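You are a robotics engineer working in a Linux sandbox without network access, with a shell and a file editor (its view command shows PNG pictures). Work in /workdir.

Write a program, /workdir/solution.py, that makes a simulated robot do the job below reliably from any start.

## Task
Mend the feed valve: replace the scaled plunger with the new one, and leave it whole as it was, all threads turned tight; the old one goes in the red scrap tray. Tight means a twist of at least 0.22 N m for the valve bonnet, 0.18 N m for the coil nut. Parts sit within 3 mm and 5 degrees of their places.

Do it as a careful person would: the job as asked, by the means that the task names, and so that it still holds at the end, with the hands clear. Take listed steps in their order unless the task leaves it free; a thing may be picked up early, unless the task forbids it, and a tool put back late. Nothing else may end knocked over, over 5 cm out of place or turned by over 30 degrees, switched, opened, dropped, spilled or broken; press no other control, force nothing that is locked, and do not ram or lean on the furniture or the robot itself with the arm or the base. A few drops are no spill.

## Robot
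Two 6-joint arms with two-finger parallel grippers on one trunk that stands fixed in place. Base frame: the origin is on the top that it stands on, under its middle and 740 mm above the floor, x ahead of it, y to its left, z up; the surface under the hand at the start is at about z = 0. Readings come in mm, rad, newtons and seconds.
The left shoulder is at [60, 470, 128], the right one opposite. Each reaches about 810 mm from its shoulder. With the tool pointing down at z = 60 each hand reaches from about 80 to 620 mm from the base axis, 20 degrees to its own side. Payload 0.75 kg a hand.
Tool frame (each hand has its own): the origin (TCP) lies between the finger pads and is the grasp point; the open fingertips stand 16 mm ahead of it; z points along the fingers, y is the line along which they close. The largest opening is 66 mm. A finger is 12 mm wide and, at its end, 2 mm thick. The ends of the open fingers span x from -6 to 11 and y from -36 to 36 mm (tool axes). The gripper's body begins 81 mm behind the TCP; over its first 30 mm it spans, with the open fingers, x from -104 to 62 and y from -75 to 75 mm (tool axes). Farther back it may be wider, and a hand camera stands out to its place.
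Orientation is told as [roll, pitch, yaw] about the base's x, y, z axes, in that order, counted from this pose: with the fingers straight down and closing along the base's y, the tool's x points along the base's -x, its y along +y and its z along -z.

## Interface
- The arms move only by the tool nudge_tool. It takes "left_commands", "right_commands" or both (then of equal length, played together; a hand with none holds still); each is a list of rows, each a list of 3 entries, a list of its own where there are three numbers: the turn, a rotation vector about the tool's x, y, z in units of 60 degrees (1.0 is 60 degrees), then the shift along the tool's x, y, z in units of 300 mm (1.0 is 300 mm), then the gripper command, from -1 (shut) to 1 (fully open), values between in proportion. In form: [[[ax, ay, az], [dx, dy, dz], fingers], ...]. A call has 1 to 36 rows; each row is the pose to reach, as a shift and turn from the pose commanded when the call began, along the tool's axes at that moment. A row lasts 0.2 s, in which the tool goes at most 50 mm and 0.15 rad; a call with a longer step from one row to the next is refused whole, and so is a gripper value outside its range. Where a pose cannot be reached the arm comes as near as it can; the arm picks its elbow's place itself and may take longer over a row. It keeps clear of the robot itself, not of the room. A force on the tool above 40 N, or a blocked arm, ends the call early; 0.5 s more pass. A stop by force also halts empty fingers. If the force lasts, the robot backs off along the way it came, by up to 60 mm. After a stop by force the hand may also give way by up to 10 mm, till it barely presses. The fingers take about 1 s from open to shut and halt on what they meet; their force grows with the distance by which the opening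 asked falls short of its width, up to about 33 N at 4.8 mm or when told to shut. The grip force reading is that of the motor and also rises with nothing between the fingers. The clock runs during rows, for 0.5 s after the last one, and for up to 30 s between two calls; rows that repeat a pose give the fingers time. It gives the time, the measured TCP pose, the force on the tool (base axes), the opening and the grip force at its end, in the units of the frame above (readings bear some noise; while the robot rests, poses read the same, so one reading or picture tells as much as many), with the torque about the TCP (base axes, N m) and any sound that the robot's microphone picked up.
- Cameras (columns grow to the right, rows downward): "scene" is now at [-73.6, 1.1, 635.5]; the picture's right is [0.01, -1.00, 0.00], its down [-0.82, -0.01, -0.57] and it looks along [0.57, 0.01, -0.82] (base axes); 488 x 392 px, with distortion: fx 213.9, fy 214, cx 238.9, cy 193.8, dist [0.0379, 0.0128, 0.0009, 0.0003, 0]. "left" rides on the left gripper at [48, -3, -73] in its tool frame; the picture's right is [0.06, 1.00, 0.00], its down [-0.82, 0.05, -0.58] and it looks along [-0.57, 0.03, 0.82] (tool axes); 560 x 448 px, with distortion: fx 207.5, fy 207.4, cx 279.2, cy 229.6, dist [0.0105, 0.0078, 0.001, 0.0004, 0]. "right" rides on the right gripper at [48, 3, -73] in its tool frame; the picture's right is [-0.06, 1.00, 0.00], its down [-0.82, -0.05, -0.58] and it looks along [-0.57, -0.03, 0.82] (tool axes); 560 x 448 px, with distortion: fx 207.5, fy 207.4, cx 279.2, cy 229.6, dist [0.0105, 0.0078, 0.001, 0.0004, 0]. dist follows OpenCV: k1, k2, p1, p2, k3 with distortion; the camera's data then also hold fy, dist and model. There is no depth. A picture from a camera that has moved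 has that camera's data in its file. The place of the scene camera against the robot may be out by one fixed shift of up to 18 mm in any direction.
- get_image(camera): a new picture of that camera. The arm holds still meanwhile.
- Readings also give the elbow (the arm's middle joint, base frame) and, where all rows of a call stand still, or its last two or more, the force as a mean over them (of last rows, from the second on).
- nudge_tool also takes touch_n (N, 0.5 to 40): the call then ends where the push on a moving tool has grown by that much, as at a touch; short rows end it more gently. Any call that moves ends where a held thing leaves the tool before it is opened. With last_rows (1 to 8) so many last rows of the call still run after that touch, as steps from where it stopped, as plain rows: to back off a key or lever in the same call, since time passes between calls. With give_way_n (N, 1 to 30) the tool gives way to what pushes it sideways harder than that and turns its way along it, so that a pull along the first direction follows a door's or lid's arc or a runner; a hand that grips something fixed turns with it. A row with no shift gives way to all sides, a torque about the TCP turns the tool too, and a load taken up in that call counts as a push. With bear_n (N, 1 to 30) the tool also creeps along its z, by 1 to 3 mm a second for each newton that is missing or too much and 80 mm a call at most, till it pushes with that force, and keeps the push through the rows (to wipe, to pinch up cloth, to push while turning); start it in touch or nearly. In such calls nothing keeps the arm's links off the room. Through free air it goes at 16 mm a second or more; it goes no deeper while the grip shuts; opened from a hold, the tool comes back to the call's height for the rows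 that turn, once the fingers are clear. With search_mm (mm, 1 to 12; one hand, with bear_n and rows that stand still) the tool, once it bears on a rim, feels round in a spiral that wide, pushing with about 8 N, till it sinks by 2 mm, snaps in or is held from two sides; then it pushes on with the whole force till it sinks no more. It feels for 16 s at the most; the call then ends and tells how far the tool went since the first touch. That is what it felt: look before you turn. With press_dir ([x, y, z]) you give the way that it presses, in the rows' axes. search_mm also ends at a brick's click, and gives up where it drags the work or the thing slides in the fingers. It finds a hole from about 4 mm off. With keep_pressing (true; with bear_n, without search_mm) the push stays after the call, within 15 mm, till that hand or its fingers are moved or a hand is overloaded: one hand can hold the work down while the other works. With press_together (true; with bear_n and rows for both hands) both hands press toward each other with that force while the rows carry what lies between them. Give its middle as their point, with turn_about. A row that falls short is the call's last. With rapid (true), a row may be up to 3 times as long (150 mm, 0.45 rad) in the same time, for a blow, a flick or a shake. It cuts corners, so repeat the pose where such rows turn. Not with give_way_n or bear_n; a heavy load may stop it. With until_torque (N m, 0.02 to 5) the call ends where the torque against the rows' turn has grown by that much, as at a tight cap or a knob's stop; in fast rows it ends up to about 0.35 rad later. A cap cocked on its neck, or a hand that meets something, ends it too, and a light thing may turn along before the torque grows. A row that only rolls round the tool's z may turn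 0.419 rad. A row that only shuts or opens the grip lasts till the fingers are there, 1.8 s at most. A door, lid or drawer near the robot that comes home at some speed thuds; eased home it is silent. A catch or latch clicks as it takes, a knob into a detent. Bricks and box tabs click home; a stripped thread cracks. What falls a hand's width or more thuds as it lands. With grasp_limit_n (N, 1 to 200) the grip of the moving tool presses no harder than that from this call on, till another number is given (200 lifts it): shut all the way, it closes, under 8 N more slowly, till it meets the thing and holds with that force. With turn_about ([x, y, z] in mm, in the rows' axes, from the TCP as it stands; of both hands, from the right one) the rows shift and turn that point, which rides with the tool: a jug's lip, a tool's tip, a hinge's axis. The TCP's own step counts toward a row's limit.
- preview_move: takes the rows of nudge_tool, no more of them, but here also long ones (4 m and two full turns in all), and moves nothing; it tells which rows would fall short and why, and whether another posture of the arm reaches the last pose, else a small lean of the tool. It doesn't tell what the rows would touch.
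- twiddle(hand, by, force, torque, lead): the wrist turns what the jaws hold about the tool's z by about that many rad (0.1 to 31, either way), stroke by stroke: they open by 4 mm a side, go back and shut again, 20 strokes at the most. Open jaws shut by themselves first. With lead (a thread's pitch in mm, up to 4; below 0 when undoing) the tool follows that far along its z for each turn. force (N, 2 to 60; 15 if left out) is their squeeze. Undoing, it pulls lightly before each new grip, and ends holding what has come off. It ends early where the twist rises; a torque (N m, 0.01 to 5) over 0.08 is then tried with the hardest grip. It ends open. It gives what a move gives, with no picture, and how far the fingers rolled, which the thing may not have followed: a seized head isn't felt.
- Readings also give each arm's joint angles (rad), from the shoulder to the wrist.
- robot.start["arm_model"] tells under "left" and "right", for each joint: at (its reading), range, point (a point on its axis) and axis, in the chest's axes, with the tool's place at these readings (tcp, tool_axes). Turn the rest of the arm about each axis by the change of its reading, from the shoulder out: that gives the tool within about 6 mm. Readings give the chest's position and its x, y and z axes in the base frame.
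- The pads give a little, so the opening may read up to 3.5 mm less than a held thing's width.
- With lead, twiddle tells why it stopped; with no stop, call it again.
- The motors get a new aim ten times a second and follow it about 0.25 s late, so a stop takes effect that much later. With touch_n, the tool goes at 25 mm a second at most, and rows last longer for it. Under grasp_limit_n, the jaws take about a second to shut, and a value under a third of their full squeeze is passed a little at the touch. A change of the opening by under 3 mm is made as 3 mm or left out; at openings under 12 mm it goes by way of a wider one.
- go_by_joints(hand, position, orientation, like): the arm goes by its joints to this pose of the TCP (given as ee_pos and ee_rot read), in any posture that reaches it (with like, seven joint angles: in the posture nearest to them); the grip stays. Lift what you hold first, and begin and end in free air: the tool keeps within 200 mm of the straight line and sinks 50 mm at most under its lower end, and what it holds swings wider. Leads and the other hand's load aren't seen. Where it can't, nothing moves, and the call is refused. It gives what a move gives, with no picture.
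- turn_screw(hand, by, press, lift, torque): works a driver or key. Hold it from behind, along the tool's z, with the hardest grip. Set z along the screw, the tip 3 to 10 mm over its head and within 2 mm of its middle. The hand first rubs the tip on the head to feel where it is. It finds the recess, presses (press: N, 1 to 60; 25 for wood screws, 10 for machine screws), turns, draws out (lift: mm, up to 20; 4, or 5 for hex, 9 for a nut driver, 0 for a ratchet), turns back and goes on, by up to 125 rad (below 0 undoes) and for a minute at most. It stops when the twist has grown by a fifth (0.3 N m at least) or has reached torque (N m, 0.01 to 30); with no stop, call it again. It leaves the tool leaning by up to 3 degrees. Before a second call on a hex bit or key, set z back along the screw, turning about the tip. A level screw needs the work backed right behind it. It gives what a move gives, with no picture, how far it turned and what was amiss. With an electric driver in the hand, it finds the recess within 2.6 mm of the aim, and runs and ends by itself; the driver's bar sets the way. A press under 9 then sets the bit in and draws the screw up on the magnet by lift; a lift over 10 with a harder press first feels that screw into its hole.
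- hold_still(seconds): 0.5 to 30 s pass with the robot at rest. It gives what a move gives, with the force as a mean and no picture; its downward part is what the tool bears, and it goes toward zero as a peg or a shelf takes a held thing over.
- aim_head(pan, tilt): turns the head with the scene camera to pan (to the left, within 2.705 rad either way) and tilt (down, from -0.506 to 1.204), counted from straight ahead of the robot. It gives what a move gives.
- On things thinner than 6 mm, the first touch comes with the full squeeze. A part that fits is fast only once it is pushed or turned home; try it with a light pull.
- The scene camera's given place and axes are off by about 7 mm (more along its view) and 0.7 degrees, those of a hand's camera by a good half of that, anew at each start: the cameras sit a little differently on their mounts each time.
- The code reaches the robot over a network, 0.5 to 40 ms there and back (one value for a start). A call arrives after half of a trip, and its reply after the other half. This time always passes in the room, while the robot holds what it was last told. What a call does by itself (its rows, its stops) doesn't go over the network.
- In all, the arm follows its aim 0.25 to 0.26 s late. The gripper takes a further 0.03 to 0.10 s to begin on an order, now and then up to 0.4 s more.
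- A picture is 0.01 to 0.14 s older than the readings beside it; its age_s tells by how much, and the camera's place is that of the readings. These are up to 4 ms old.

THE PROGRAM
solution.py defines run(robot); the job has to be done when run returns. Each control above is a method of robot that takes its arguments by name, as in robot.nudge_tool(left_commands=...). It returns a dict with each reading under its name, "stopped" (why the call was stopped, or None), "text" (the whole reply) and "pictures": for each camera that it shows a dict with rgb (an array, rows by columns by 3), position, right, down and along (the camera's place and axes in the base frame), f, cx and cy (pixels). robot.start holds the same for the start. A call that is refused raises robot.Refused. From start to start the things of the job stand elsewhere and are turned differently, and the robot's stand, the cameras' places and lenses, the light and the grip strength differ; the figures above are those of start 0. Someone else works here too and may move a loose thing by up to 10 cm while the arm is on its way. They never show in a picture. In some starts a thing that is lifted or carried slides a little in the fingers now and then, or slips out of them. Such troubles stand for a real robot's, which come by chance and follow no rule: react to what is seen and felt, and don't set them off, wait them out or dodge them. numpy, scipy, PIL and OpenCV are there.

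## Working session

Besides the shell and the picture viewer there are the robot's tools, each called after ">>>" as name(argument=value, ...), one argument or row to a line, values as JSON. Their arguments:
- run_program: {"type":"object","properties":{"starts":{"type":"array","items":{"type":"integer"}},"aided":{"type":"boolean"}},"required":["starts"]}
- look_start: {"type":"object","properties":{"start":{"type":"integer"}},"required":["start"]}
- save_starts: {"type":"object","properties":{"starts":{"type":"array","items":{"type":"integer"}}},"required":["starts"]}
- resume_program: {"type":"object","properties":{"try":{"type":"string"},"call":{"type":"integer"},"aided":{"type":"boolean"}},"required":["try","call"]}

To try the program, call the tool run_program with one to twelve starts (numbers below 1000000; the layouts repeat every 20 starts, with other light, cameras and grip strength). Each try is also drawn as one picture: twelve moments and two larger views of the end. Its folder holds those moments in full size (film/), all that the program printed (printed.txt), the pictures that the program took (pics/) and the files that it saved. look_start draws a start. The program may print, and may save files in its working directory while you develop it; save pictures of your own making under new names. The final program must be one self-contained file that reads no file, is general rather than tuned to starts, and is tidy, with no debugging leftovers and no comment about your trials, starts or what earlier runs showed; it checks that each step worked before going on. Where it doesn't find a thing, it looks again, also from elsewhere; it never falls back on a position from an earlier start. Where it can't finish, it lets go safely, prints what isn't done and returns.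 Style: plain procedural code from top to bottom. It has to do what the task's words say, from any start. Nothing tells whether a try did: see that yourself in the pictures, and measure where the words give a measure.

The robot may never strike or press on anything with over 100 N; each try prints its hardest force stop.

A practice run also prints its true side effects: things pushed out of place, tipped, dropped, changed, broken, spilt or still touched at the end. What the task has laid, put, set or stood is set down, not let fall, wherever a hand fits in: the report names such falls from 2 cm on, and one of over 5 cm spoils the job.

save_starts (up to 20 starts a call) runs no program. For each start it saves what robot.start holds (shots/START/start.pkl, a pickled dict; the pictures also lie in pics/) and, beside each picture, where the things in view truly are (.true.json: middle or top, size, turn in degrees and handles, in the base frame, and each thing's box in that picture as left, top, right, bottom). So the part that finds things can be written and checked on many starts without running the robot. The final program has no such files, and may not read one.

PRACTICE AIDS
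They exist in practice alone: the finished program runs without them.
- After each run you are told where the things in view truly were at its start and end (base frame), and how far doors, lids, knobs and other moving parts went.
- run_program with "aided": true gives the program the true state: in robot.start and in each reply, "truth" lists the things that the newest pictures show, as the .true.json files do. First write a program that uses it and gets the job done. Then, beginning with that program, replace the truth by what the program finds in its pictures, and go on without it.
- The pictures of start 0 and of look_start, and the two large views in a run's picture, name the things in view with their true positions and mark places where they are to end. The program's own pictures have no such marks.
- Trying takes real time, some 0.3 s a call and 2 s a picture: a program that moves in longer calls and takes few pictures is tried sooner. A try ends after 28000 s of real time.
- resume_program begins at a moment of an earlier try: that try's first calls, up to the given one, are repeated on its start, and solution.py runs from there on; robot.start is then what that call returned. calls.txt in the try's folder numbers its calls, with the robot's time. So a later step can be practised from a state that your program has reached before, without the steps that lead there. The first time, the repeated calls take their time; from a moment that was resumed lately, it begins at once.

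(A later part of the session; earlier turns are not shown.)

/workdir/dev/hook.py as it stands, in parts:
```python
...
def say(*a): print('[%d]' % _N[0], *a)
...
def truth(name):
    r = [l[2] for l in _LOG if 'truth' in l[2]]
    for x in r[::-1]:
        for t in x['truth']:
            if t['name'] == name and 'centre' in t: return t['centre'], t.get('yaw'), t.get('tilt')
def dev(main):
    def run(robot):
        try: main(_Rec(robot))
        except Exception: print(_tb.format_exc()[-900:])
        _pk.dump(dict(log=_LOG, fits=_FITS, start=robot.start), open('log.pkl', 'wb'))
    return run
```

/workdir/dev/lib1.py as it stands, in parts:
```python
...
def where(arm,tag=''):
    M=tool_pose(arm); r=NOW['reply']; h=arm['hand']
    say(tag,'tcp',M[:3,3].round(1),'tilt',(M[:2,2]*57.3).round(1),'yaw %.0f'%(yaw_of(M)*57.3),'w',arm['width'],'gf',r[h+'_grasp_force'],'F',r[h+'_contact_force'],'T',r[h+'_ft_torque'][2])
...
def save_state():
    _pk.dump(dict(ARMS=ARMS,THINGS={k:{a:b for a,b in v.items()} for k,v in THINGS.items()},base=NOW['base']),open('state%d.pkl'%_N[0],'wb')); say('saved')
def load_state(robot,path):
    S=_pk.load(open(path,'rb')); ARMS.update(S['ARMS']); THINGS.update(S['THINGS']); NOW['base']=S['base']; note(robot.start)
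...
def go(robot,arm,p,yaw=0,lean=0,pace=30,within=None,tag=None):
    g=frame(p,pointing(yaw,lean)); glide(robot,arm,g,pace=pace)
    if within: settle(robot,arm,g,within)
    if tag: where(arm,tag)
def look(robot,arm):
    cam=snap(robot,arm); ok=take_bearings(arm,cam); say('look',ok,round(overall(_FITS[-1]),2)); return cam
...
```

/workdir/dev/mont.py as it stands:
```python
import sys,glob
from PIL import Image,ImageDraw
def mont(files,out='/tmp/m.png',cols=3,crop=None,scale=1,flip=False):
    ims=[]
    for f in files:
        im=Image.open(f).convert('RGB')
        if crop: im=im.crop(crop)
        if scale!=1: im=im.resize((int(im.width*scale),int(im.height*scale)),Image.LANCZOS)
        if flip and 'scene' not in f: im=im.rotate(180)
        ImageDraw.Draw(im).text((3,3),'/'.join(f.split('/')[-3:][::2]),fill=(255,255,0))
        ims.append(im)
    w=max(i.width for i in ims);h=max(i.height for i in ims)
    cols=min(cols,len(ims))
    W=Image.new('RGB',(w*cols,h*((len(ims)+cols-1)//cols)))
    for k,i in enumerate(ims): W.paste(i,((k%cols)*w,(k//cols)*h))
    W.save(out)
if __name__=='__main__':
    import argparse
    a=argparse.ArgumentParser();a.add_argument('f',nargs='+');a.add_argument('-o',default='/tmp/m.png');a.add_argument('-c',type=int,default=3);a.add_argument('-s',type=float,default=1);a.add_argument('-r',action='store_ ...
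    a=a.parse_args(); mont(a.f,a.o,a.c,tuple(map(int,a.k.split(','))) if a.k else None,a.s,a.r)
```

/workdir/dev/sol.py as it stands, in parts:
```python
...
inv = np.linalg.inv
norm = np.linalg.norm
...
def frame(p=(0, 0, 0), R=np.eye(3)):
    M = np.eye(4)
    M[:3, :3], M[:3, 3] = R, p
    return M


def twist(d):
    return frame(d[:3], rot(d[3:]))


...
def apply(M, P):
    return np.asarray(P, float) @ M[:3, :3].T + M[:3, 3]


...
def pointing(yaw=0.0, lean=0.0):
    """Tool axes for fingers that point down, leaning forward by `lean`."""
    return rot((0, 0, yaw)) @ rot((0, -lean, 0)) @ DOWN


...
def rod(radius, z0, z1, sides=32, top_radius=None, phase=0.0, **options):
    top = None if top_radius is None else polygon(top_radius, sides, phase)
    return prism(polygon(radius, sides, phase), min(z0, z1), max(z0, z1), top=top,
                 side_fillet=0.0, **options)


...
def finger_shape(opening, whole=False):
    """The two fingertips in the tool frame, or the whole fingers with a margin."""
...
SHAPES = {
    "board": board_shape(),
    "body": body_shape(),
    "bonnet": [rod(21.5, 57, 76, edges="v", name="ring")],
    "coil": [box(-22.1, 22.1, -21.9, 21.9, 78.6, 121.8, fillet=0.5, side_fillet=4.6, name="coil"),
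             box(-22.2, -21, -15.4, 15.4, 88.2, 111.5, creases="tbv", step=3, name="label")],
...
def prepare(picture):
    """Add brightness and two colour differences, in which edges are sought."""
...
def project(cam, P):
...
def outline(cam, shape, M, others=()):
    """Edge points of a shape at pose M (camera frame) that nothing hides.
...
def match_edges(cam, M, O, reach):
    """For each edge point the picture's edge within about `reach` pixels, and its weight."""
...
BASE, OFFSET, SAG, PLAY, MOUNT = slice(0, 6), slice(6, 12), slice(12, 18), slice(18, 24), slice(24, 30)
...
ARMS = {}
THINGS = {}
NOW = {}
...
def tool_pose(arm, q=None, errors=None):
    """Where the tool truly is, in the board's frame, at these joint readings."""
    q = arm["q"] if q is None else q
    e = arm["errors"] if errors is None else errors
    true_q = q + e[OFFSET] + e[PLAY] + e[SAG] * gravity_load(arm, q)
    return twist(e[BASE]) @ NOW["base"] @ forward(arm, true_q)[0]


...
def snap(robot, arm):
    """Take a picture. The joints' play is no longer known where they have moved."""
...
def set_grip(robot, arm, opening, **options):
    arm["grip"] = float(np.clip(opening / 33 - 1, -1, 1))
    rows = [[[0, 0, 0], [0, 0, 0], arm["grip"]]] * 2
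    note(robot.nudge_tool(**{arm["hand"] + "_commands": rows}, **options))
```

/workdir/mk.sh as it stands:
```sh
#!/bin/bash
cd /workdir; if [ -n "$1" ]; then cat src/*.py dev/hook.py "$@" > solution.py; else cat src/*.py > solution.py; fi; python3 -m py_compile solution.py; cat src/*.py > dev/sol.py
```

View /tmp/m.png

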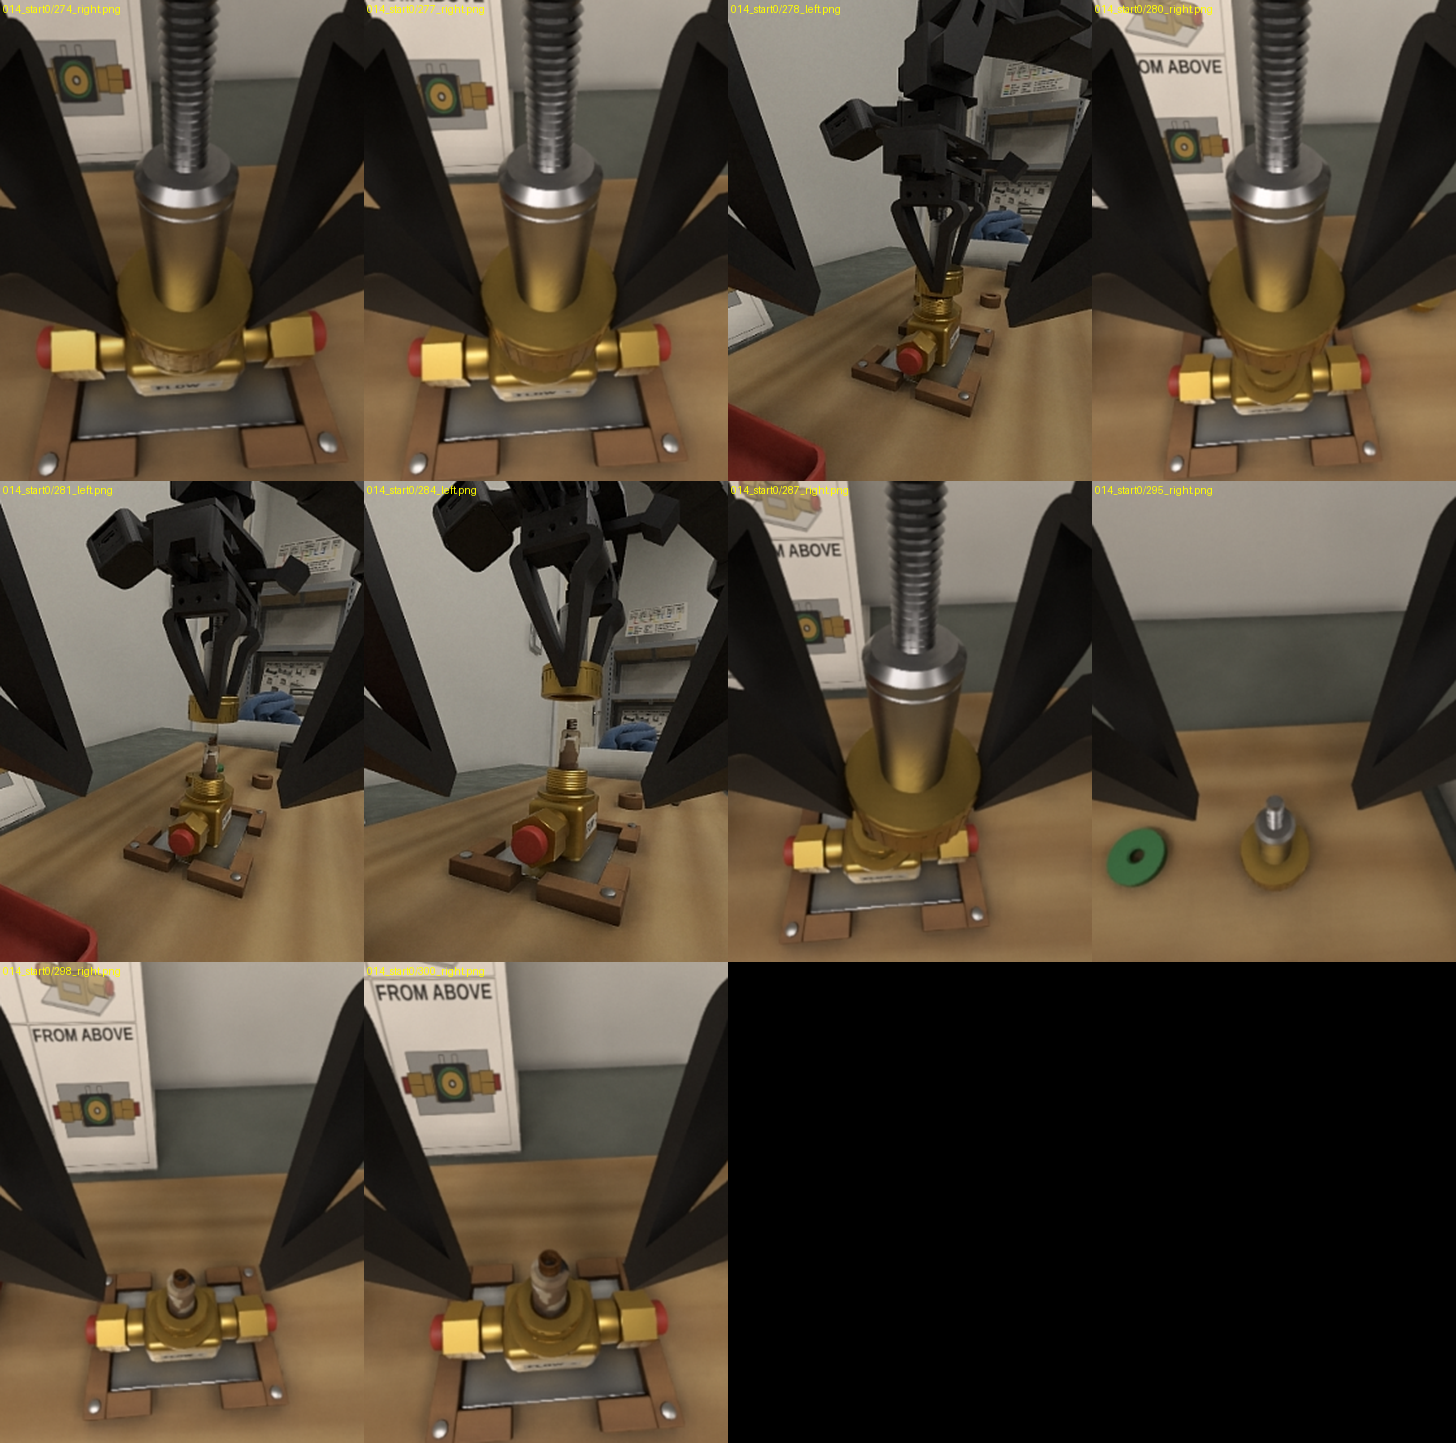

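```bash
cd /workdir && cat > dev/exp3.py <<'E'
def main(robot):
    load_state(robot,'/workdir/runs/014_start0/state28.pkl'); arm=ARMS['right']; L=ARMS['left']
    del THINGS['bonnet']
    set_grip(robot,L,40)
    go(robot,L,(-10,40,150)); look(robot,L)
    go(robot,L,(4,0,135),within=1); look(robot,L)
    go(robot,L,(4,0,98),pace=10,within=1,tag='at'); look(robot,L); set_grip(robot,L,0); where(L); snap(robot,L)
    go(robot,L,(4,0,135),pace=6); look(robot,L); say(truth('scaled plunger'))
    go(robot,L,(4,25,130)); look(robot,L)
    go(robot,L,(54,210,135)); look(robot,L); go(robot,L,(54,210,70)); snap(robot,L); go(robot,L,(54,210,54.5),pace=4,tag='down'); set_grip(robot,L,40); snap(robot,L); go(robot,L,(54,210,130)); look(robot,L); say(truth('scaled plunger'))
    go(robot,L,(-40,150,130),yaw=-1.2,lean=.7);look(robot,L)
    set_grip(robot,arm,66)
    for p,y,l in (((-10,0,130),0,0),((-10,0,90),0,0),((-20,-20,90),0.6,0.4),((-60,-120,170),0,0),((-84,-217,140),0,0),((-84,-217,90),0,0),((-84,-217,90),0.8,0.3),((-84,-217,90),0.8,0.6),((60,-160,120),0,0),((60,-130,50),0,0),((60,-210,50),0,0),((50,-280,130),0,0),((-60,-290,110),0,0),((-60,-200,170),0,0)):
        if l==0 and y==0 and p[2]>=120: go(robot,arm,tool_pose(arm)[:3,3]*(1,1,0)+(0,0,max(p[2],150)))
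        go(robot,arm,p,y,l); look(robot,arm)
    save_state()
run=dev(main)
E
./mk.sh dev/lib1.py dev/exp3.py; tail -1 runs/014_start0/calls.txt
```

```text
257 329.0 s nudge_tool
```

>>> resume_program(
  try="014_start0",
  call=257,
  aided=true,
)

```text
start 0: the program ran to its end; ended at 334 s after 3 calls; force stops 0; side effects: none; picture: runs/015_start0/film.png
truly, at the start (base frame, mm): new plunger middle [271.0, -237.0, 38.0], turned 171.0 degrees; valve coil middle [360.0, -20.0, 101.0], turned -90.0 degrees; coil washer middle [355.0, -20.0, 126.0], turned -90.0 degrees; valve bonnet middle [355.0, -20.0, 102.0], turned -90.0 degrees; coil nut middle [355.0, -20.0, 137.0], turned -90.0 degrees; red scrap tray top [405.0, 190.0, 16.0], turned -180.0 degrees; feed valve body middle [355.0, -20.0, 43.0], turned -90.0 degrees; valve kit board middle [355.0, -20.0, 14.0], turned -90.0 degrees; red scrap tray middle [405.0, 190.0, 26.0], turned -90.0 degrees; valve leaflet middle [643.0, 209.0, 133.0], turned -89.0 degrees; red plug middle [224.0, 438.0, 7.0], turned -90.0 degrees
truly, at the end (base frame, mm): new plunger middle [271.0, -237.0, 38.0], turned 171.0 degrees; valve coil middle [297.0, -320.0, 34.0], turned -90.0 degrees; coil washer middle [413.0, -230.0, 16.0], turned -82.0 degrees; valve bonnet middle [408.0, -321.0, 56.0], turned -176.0 degrees; coil nut middle [416.0, -150.0, 19.0], turned 131.0 degrees; scaled plunger middle [355.0, -21.0, 84.0], turned -85.0 degrees; red scrap tray top [405.0, 190.0, 16.0], turned -180.0 degrees; feed valve body middle [355.0, -20.0, 43.0], turned -90.0 degrees; valve kit board middle [355.0, -20.0, 14.0], turned -90.0 degrees; red scrap tray middle [405.0, 190.0, 26.0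], turned -90.0 degrees; valve leaflet middle [643.0, 209.0, 133.0], turned -89.0 degrees; blue work t-shirt middle [358.0, -558.0, 48.0], its own corners (two of the hem, then the upper outer ends) [[349.0, -465.0, 9.0], [377.0, -568.0, 6.0], [228.0, -477.0, 16.0], [417.0, -489.0, 5.0]], the middle of its top edge [326.0, -667.0, 9.0], 12% lying open; white laundry tote middle [335.0, -566.0, 38.0], turned -180.0 degrees
[3] look True 0.89
Traceback (most recent call last):
  File "solution.py", line 731, in run
    try: main(_Rec(robot))
         ~~~~^^^^^^^^^^^^^
  File "solution.py", line 814, in main
    go(robot,L,(4,0,135),within=1); look(robot,L)
    ~~^^^^^^^^^^^^^^^^^^^^^^^^^^^^
  File "solution.py", line 784, in go
    g=frame(p,pointing(yaw,lean)); glide(robot,arm,g,pace=pace)
                                   ~~~~~^^^^^^^^^^^^^^^^^^^^^^^
  File "solution.py", line 673, in glide
    return follow(robot, arm, straight_path(arm, goal, pace), free, **options)
                              ~~~~~~~~~~~~~^^^^^^^^^^^^^^^^^
  File "solution.py", line 667, in straight_path
    raise Failed("a pose is out of reach")
<run_path>.Failed: a pose is out of reach
```

```bash
cd /workdir && cat >> dev/lib1.py <<'E'
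def reaching(arm,p,limit=570):
    sh=apply(twist(arm['errors'][BASE])@NOW['base'],arm['points'][1]); d=np.asarray(p,float)-sh
    yaw=math.atan2(d[1],d[0]); r=norm(d[:2])
    for lean in np.arange(0,1.2,0.02):
        if math.hypot(r-200*math.sin(lean),d[2]+200*math.cos(lean))<limit: break
    return yaw,lean
E
cat > dev/exp3.py <<'E'
def main(robot):
    load_state(robot,'/workdir/runs/014_start0/state28.pkl'); arm=ARMS['right']; L=ARMS['left']
    del THINGS['bonnet']
    set_grip(robot,L,40)
    y,l=reaching(L,(0,0,140)); say(y,l); o=-pointing(y,l)[:,0]*4*(1,1,0)
    go(robot,L,(-10,40,150),y,l); look(robot,L)
    go(robot,L,o+(0,0,135),y,l,within=1); look(robot,L)
    go(robot,L,o+(0,0,98),y,l,pace=10,within=1,tag='at'); look(robot,L); set_grip(robot,L,0); where(L); snap(robot,L)
    go(robot,L,o+(0,0,135),y,l,pace=6); look(robot,L); say(truth('scaled plunger'))
    go(robot,L,(4,25,130),y,l); look(robot,L)
    go(robot,L,(54,210,135),y,l); look(robot,L); go(robot,L,(54,210,70),y,l); snap(robot,L); go(robot,L,(54,210,54.5),y,l,pace=4,tag='down'); set_grip(robot,L,40); snap(robot,L); go(robot,L,(54,210,130),y,l); look(robot,L); say(truth('scaled plunger'))
    go(robot,L,(-40,150,130),yaw=-1.2,lean=.7);look(robot,L)
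    set_grip(robot,arm,66)
    for p,y,l in (((-10,0,130),0,0),((-10,0,100),0,0),((-20,-20,100),0.6,0.4),((-60,-120,170),0,0),((-84,-217,140),0,0),((-84,-217,90),0,0),((-84,-217,90),0.8,0.3),((-84,-217,90),0.8,0.6),((60,-160,120),0,0),((60,-130,50),0,0),((60,-210,50),0,0),((50,-280,130),0,0),((-60,-290,110),0,0),((-60,-200,170),0,0)):
        if l==0 and y==0 and p[2]>=120: go(robot,arm,tool_pose(arm)[:3,3]*(1,1,0)+(0,0,max(p[2],140)))
        go(robot,arm,p,y,l); look(robot,arm)
    save_state()
run=dev(main)
E
./mk.sh dev/lib1.py dev/exp3.py
```

```text
(no output)
```

>>> resume_program(
  try="014_start0",
  call=257,
  aided=true,
)

```text
start 0: the program ran to its end; ended at 396 s after 60 calls; force stops 0; side effects: none; picture: runs/016_start0/film.png
truly, at the start (base frame, mm): new plunger middle [271.0, -237.0, 38.0], turned 171.0 degrees; valve coil middle [360.0, -20.0, 101.0], turned -90.0 degrees; coil washer middle [355.0, -20.0, 126.0], turned -90.0 degrees; valve bonnet middle [355.0, -20.0, 102.0], turned -90.0 degrees; coil nut middle [355.0, -20.0, 137.0], turned -90.0 degrees; red scrap tray top [405.0, 190.0, 16.0], turned -180.0 degrees; feed valve body middle [355.0, -20.0, 43.0], turned -90.0 degrees; valve kit board middle [355.0, -20.0, 14.0], turned -90.0 degrees; red scrap tray middle [405.0, 190.0, 26.0], turned -90.0 degrees; valve leaflet middle [643.0, 209.0, 133.0], turned -89.0 degrees; red plug middle [224.0, 438.0, 7.0], turned -90.0 degrees
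truly, at the end (base frame, mm): new plunger middle [271.0, -237.0, 38.0], turned 171.0 degrees; valve coil middle [297.0, -320.0, 34.0], turned -90.0 degrees; coil washer middle [413.0, -230.0, 16.0], turned -82.0 degrees; valve bonnet middle [408.0, -321.0, 56.0], turned -176.0 degrees; coil nut middle [416.0, -150.0, 19.0], turned 131.0 degrees; scaled plunger middle [407.0, 192.0, 42.0], turned -85.0 degrees; red scrap tray middle [407.0, 190.0, 26.0], turned -90.0 degrees; feed valve body middle [355.0, -20.0, 43.0], turned -90.0 degrees; valve kit board middle [355.0, -20.0, 14.0], turned -90.0 degrees; valve leaflet middle [643.0, 209.0, 133.0], turned -89.0 degrees; red plug middle [224.0, 438.0, 7.0], turned -90.0 degrees; red lead middle [381.0, 451.0, 3.0]; red plug middle [224.0, 462.0, 7.0], turned -90.0 degrees; blue work t-shirt middle [358.0, -558.0, 48.0], its own corners (two of the hem, then the upper outer ends) [[349.0, -465.0, 9.0], [377.0, -568.0, 6.0], [228.0, -477.0, 16.0], [417.0, -489.0, 5.0]], the middle of its top edge [326.0, -667.0, 9.0], 12% lying open; white laundry tote middle [335.0, -566.0, 38.0], turned -180.0 degrees; yellow plug middle [224.0, 485.0, 7.0], turned -90.0 degrees
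[1] -1.0251632805087925 0.2
[3] look True 0.77
[5] look True 0.8
[7] at tcp [ 2.9 -3.6 99.5] tilt [ 6.  -9.8] yaw -59 w 40.0 gf 0.1 F [0.2, 0.0, -4.1] T 0.05
[8] look True 0.74
[9]  tcp [  2.5  -4.6 101.3] tilt [ 6.  -9.9] yaw -59 w 12.6 gf 32.7 F [-1.8, 2.2, -0.5] T 0.06
[12] look True 0.72
[12] ([354.0, -19.0, 116.0], -85.0, 1)
[14] look True 0.74
[16] look True 0.74
[19] down tcp [ 53.9 209.1  58.9] tilt [ 6.1 -9.8] yaw -59 w 12.6 gf 33.4 F [-0.7, 1.0, 10.0] T -0.06
[23] look True 0.85
[23] ([407.0, 192.0, 42.0], -85.0, 0)
[25] look True 0.85
[29] look True 0.81
[31] look True 0.78
[33] look True 0.77
[36] look True 0.81
[39] look True 0.9
[41] look True 0.8
[43] look True 0.74
[45] look True 0.82
[48] look True 0.79
[50] look True 0.71
[52] look True 0.6
[55] look True 1.0
[57] look True 0.98
[60] look True 0.83
[60] saved
```

```bash
cd /workdir && P=runs/016_start0/pics; ls $P | grep png | tr '\n' ' '; python3 dev/mont.py $(ls $P/*left.png | awk 'NR==3||NR==4||NR==6||NR==7||NR==10||NR==11') $(ls $P/*right.png | awk 'NR==2||NR==3||NR==4||NR==6||NR==7||NR==8') -c 4 -r -k 150,90,410,330 -s 1.5
```

```text
306_left.png 308_left.png 311_left.png 313_left.png 315_left.png 317_left.png 320_left.png 322_left.png 325_left.png 327_left.png 329_left.png 333_right.png 335_right.png 338_right.png 341_right.png 344_right.png 346_right.png 348_right.png 350_right.png 354_right.png 356_right.png 358_right.png 361_right.png 363_right.png 366_right.png 
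```

View /tmp/m.png

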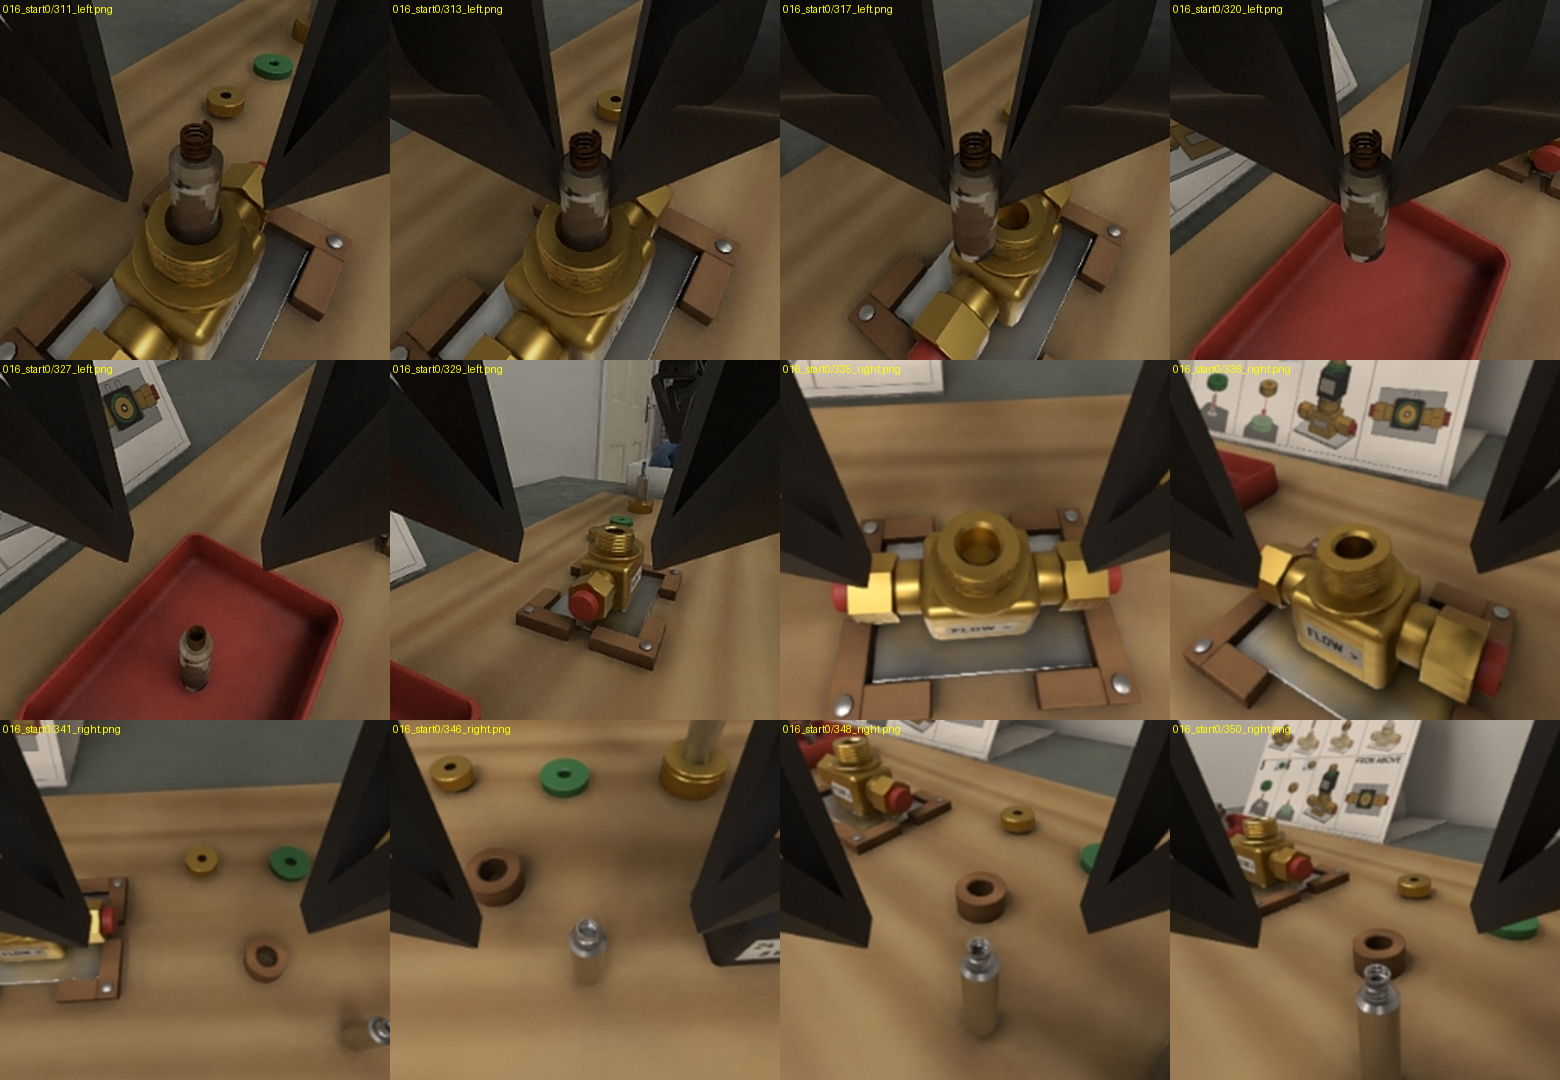

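```bash
cd /workdir && cat > dev/geo.py <<'E'
import sys,pickle; sys.path.insert(0,'/workdir/dev')
from sol import *
import sol
from PIL import Image,ImageDraw
np.set_printoptions(linewidth=200,suppress=True,precision=2)
def fits(run): return pickle.load(open('/workdir/runs/%s/log.pkl'%run,'rb'))['fits']
def get(run,n):
    f=[f for f in fits(run) if f['n']==n][-1]; f['cam']=prepare(f['cam']); return f
def draw(cam,items,centre=None,half=70,scale=5,occ=(),tag='',dots=None):
    """items: [(shape,M)]"""
    if centre is None: centre=project(cam,items[0][1][:3,3])
    x0,y0=int(centre[0]-half),int(centre[1]-half)
    im=Image.fromarray(cam['rgb']).crop((x0,y0,x0+2*half,y0+2*half)).resize((int(2*half*scale),)*2,Image.BICUBIC); d=ImageDraw.Draw(im)
    for k,(sh,M) in enumerate(items):
        O=outline(cam,sh,M,[o for j,o in enumerate(items) if j!=k]+list(occ))
        for u,v in project(cam,apply(M,O[:,:3])):
            x,y=(u-x0+.5)*scale,(v-y0+.5)*scale; d.ellipse((x-1,y-1,x+1,y+1),fill=[(0,255,255),(255,0,255),(0,255,0),(255,255,0)][k%4])
    im=im.rotate(180); ImageDraw.Draw(im).text((3,3),tag,fill=(255,255,0)); return im
def sheet(ims,cols=3,out='/tmp/m.png'):
    w=max(i.width for i in ims);h=max(i.height for i in ims);cols=min(cols,len(ims))
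    W=Image.new('RGB',(w*cols,h*((len(ims)+cols-1)//cols)))
    for k,i in enumerate(ims): W.paste(i,((k%cols)*w,(k//cols)*h))
    W.save(out)
def occl(f): return [(finger_shape(f['width'],True),f['view']['fingers'])]
def geofit(make,p,obs,sig=1.0,reaches=(2,1.5,1,1,1)):
    """make(p,i)->(shape,Mlocal); obs: [(cam,M,occ)]"""
    keys=list(p); x0=np.array([p[k] for k in keys],float); x=x0.copy()
    for reach in reaches:
        H=np.eye(len(x))/sig**2; g=H@(x-x0); q=[]
        for i,(cam,M,occ) in enumerate(obs):
            sh,L=make(dict(zip(keys,x)),i,None); O=outline(cam,sh,M@L,occ)
            if len(O)<5: continue
            t,n,w=match_edges(cam,M@L,O,reach); cnt=[s['cnt'] for s in sh]
            def pts(x):
                sh,L=make(dict(zip(keys,x)),i,cnt); P=np.array([sh[int(o[9])]['E'][int(o[10]),:3]+o[6:9]*sh[int(o[9])]['E'][int(o[10]),12] for o in O])
                return ((project(cam,apply(M@L,P))-t)*n).sum(1)
            m=pts(x); J=np.array([(pts(x+0.05*e)-m)/0.05 for e in np.eye(len(x))]).T
            ww=w/(1+(m/(0.45*reach))**2)**2; H+=(J.T*ww)@J; g+=(J.T*ww)@m; q.append((w*(abs(m)<.8)).mean())
        x-=np.linalg.solve(H,g)
    print({k:'%.2f±%.2f'%(v,s) for k,v,s in zip(keys,x,np.sqrt(np.diag(inv(H))))},np.round(q,2)); return dict(zip(keys,x))
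E
cat > /tmp/t.py <<'E'
exec(open('/workdir/dev/geo.py').read())
F=[get('016_start0',n) for n in (25,29,31,33)]
def make(p,i,c):
    c=c or [None]*9
    return [rod(p['rn'],57,p['zn'],counts=c[0],edges='tv',creases='t'),rod(p['rb'],p['zn']-.2,p['zn']+.1,edges='t',creases='t',counts=c[1]),rod(p['rs'],53,p['zs'],counts=c[2],edges='t',creases='t')],np.eye(4)
obs=[(f['cam'],f['view']['body'],occl(f)) for f in F]
p=geofit(make,dict(rn=15,zn=74,rb=8.5,rs=19.5,zs=58),obs,sig=2,reaches=(3,2,1.5,1,1))
sheet([draw(f['cam'],[(make(p,0,None)[0]+SHAPES['body'],f['view']['body'])],project(f['cam'],apply(f['view']['body'],(0,0,60))),half=50,scale=7) for f in F],2)
E
python3 /tmp/t.py
```

```text
{'rn': '14.73±0.09', 'zn': '73.42±0.13', 'rb': '9.02±0.10', 'rs': '20.53±0.12', 'zs': '58.06±0.20'} [0.76 0.49 0.58 0.67]
```

View /tmp/m.png

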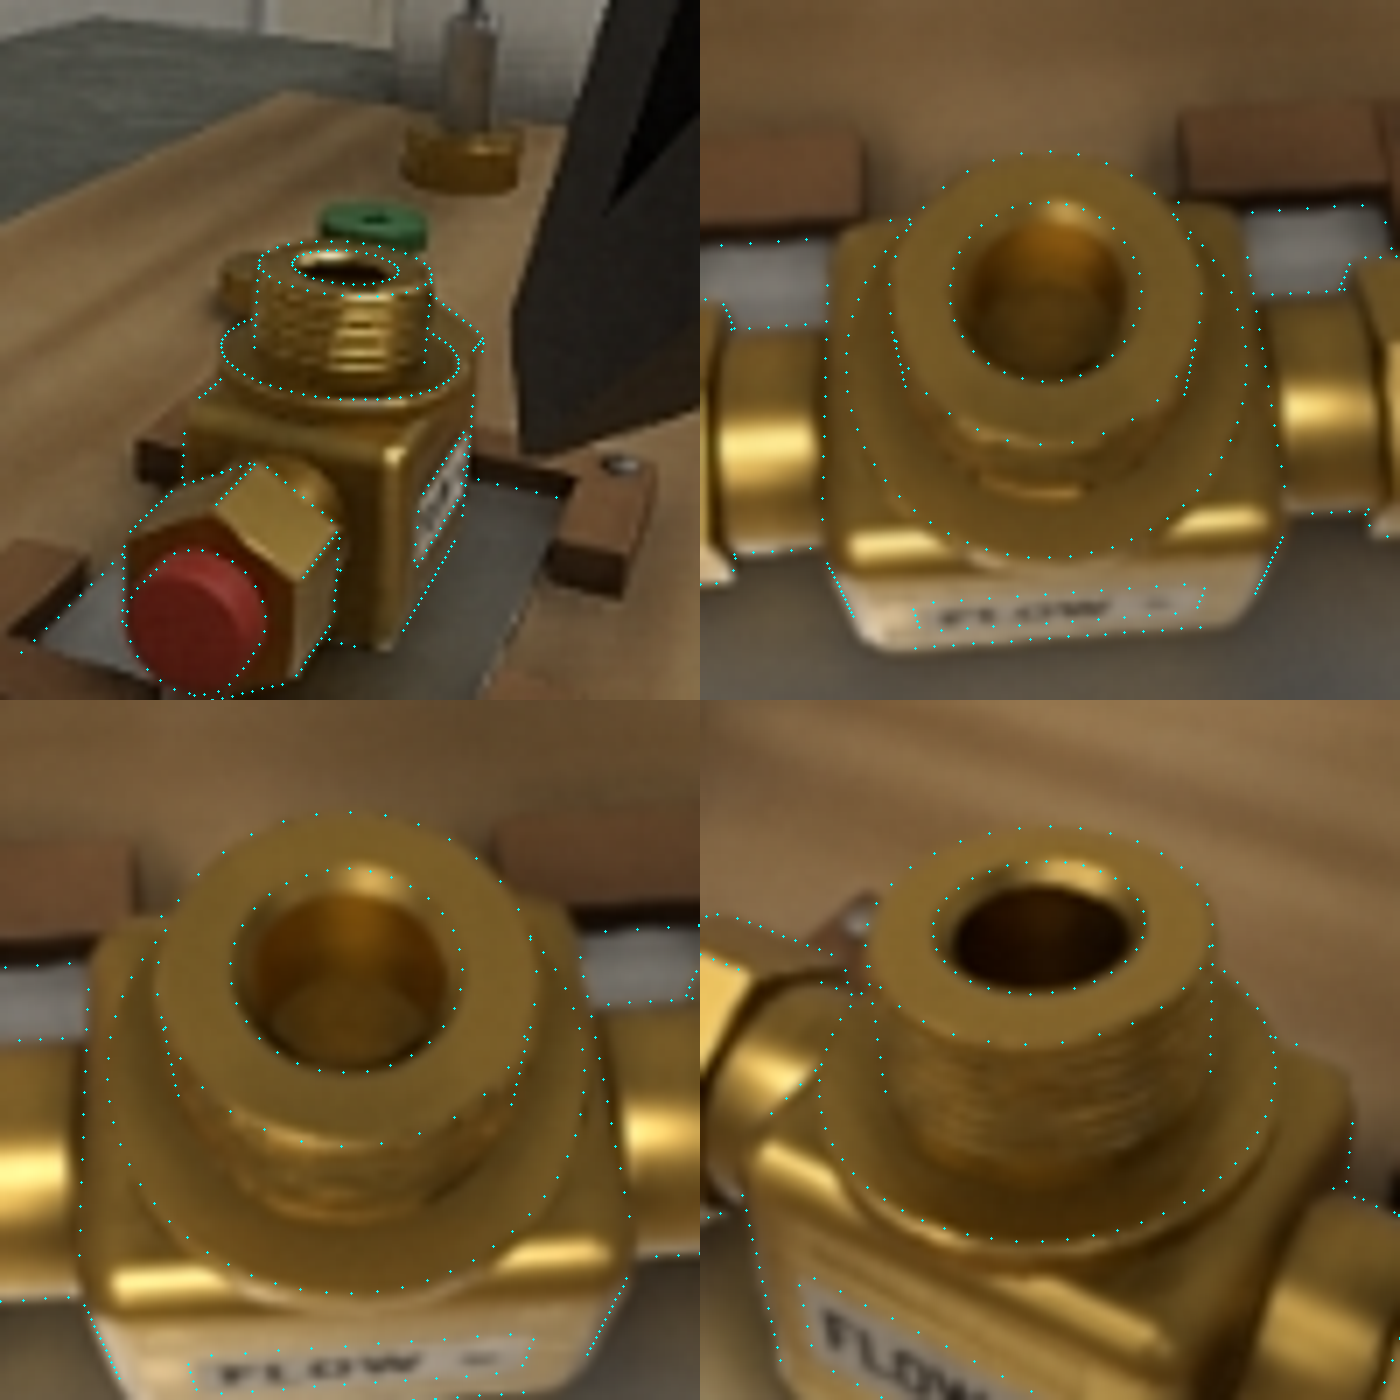

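```bash
cd /workdir && cat > /tmp/t.py <<'E'
exec(open('/workdir/dev/geo.py').read())
F=[get('013_start0',n) for n in (3,5,7)]+[get('012_start0',61)]
def make(p,i,c):
    c=c or [None]*9
    return [rod(p['r'],58,p['z1'],counts=c[0],edges='tv'),rod(p['rt'],78,p['zt'],counts=c[1],edges='v'),rod(p['rt'],p['zt'],p['zc'],top_radius=p['rc'],counts=c[2],edges='tv'),rod(p['rs'],p['zc'],p['zs'],counts=c[3],edges='tv',creases='t')],np.eye(4)
obs=[(f['cam'],f['view']['body'],occl(f)) for f in F]
p=geofit(make,dict(r=21.3,z1=78.4,rt=9,zt=118,zc=120.5,rc=7,rs=4,zs=145),obs,sig=2,reaches=(3,2,1.5,1,1))
ims=[draw(f['cam'],[(make(p,0,None)[0],f['view']['body'])],project(f['cam'],apply(f['view']['body'],(0,0,110))),half=h,scale=350/h,occ=occl(f)) for f,h in zip(F[:3],(50,80,130))]
f=get('014_start0',12); M=f['view']['body']@frame((0,-1,67.5)); ims.append(draw(f['cam'],[(make(p,0,None)[0],M)],project(f['cam'],apply(M,(0,0,70))),half=70,scale=5))
sheet(ims,2)
E
python3 /tmp/t.py
```

```text
{'r': '21.23±0.09', 'z1': '78.91±0.36', 'rt': '9.93±0.09', 'zt': '117.52±0.57', 'zc': '121.24±0.67', 'rc': '7.62±0.72', 'rs': '3.87±0.05', 'zs': '143.59±0.06'} [0.82 0.63 0.46 0.76]
```

View /tmp/m.png

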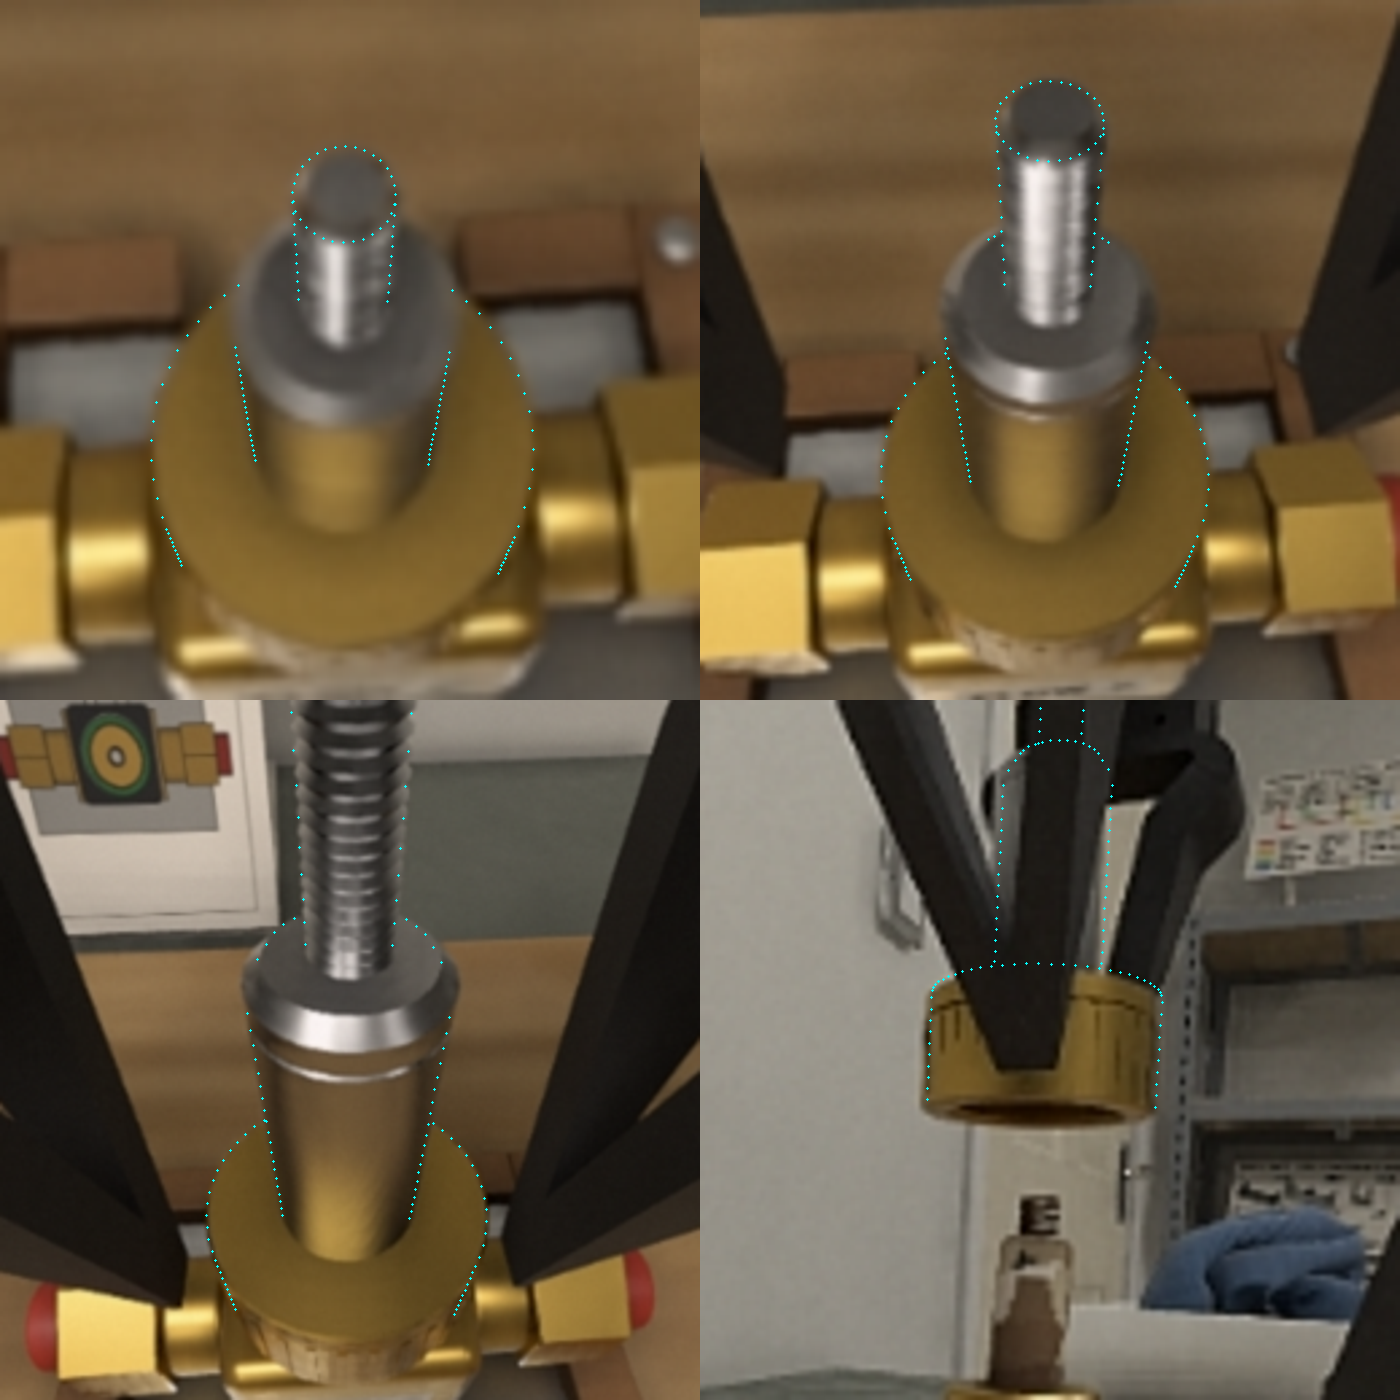

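```bash
cd /workdir && cat > /tmp/t.py <<'E'
exec(open('/workdir/dev/geo.py').read())
def G(ns): return [get('016_start0',n) for n in ns]
def run(F,make,p,pos,half,**k):
    for i in range(len(F)): p['x%d'%i]=pos[0]; p['y%d'%i]=pos[1]
    mk=lambda p,i,c:(make(p,c or [None]*9),frame((p['x%d'%i],p['y%d'%i],0)))
    obs=[(f['cam'],f['view']['board'],occl(f)) for f in F]
    p=geofit(mk,p,obs,sig=2,reaches=(4,3,2,1.5,1,1))
    return [draw(f['cam'],[(mk(p,i,None)[0],f['view']['board']@mk(p,i,None)[1])],project(f['cam'],apply(f['view']['board'],pos)),half=half,scale=175/half,occ=occl(f)) for i,f in enumerate(F)]
ims=[]
ims+=run(G((48,50)),lambda p,c:[rod(p['r'],15.4,25.5,counts=c[0],fillet=.5),rod(p['rh'],25.4,25.6,edges='t',creases='t',counts=c[1])],dict(r=14.2,rh=4.3),(61,-130,20),40)
ims+=run(G((48,52)),lambda p,c:[rod(p['r'],12,19.6,counts=c[0],fillet=.5),rod(p['rh'],19.5,19.7,edges='t',creases='t',counts=c[1])],dict(r=18,rh=4.8),(58,-210,16),45)
ims+=run(G((36,41,43,45)),lambda p,c:[rod(p['r'],12,p['z'],counts=c[0],creases='t'),rod(p['rh'],p['z']-.1,p['z']+.1,edges='t',creases='t',counts=c[1])],dict(r=15,rh=8,z=28),(-32,-172,20),25)
ims+=run(G((39,41,43,45)),lambda p,c:[rod(p['r'],12,p['z'],counts=c[0],edges='vb'),rod(p['r'],p['z'],p['z2'],top_radius=p['r2'],counts=c[1],edges='v'),rod(p['rs'],p['z2'],64,edges='tv',counts=c[2])],dict(r=7,z=54,z2=56,r2=5,rs=3.7),(-84,-217,45),40)
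sheet(ims,4)
E
python3 /tmp/t.py
```

```text
{'r': '14.13±0.09', 'rh': '4.08±0.09', 'x0': '61.55±0.16', 'y0': '-130.62±0.15', 'x1': '61.57±0.11', 'y1': '-130.72±0.10'} [0.97 0.89]
{'r': '17.79±0.06', 'rh': '4.30±0.16', 'x0': '57.64±0.14', 'y0': '-210.11±0.16', 'x1': '57.62±0.11', 'y1': '-209.95±0.10'} [0.93 0.84]
{'r': '14.85±0.12', 'rh': '7.43±0.11', 'z': '26.77±0.31', 'x0': '-30.37±0.26', 'y0': '-170.60±0.24', 'x1': '-30.30±0.27', 'y1': '-169.00±0.20', 'x2': '-30.11±0.30', 'y2': '-170.52±0.27', 'x3': '-29.91±0.37', 'y3': '-170.50±0.33'} [0.79 0.91 0.94 0.92]
{'r': '6.85±0.08', 'z': '54.02±1.70', 'z2': '56.02±1.70', 'r2': '5.02±1.62', 'rs': '3.43±0.14', 'x0': '-83.72±0.35', 'y0': '-217.82±0.21', 'x1': '-84.29±0.28', 'y1': '-216.29±0.15', 'x2': '-83.97±0.24', 'y2': '-217.31±0.23', 'x3': '-83.93±0.21', 'y3': '-217.42±0.20'} [0.42 0.41 0.5  0.59]
```

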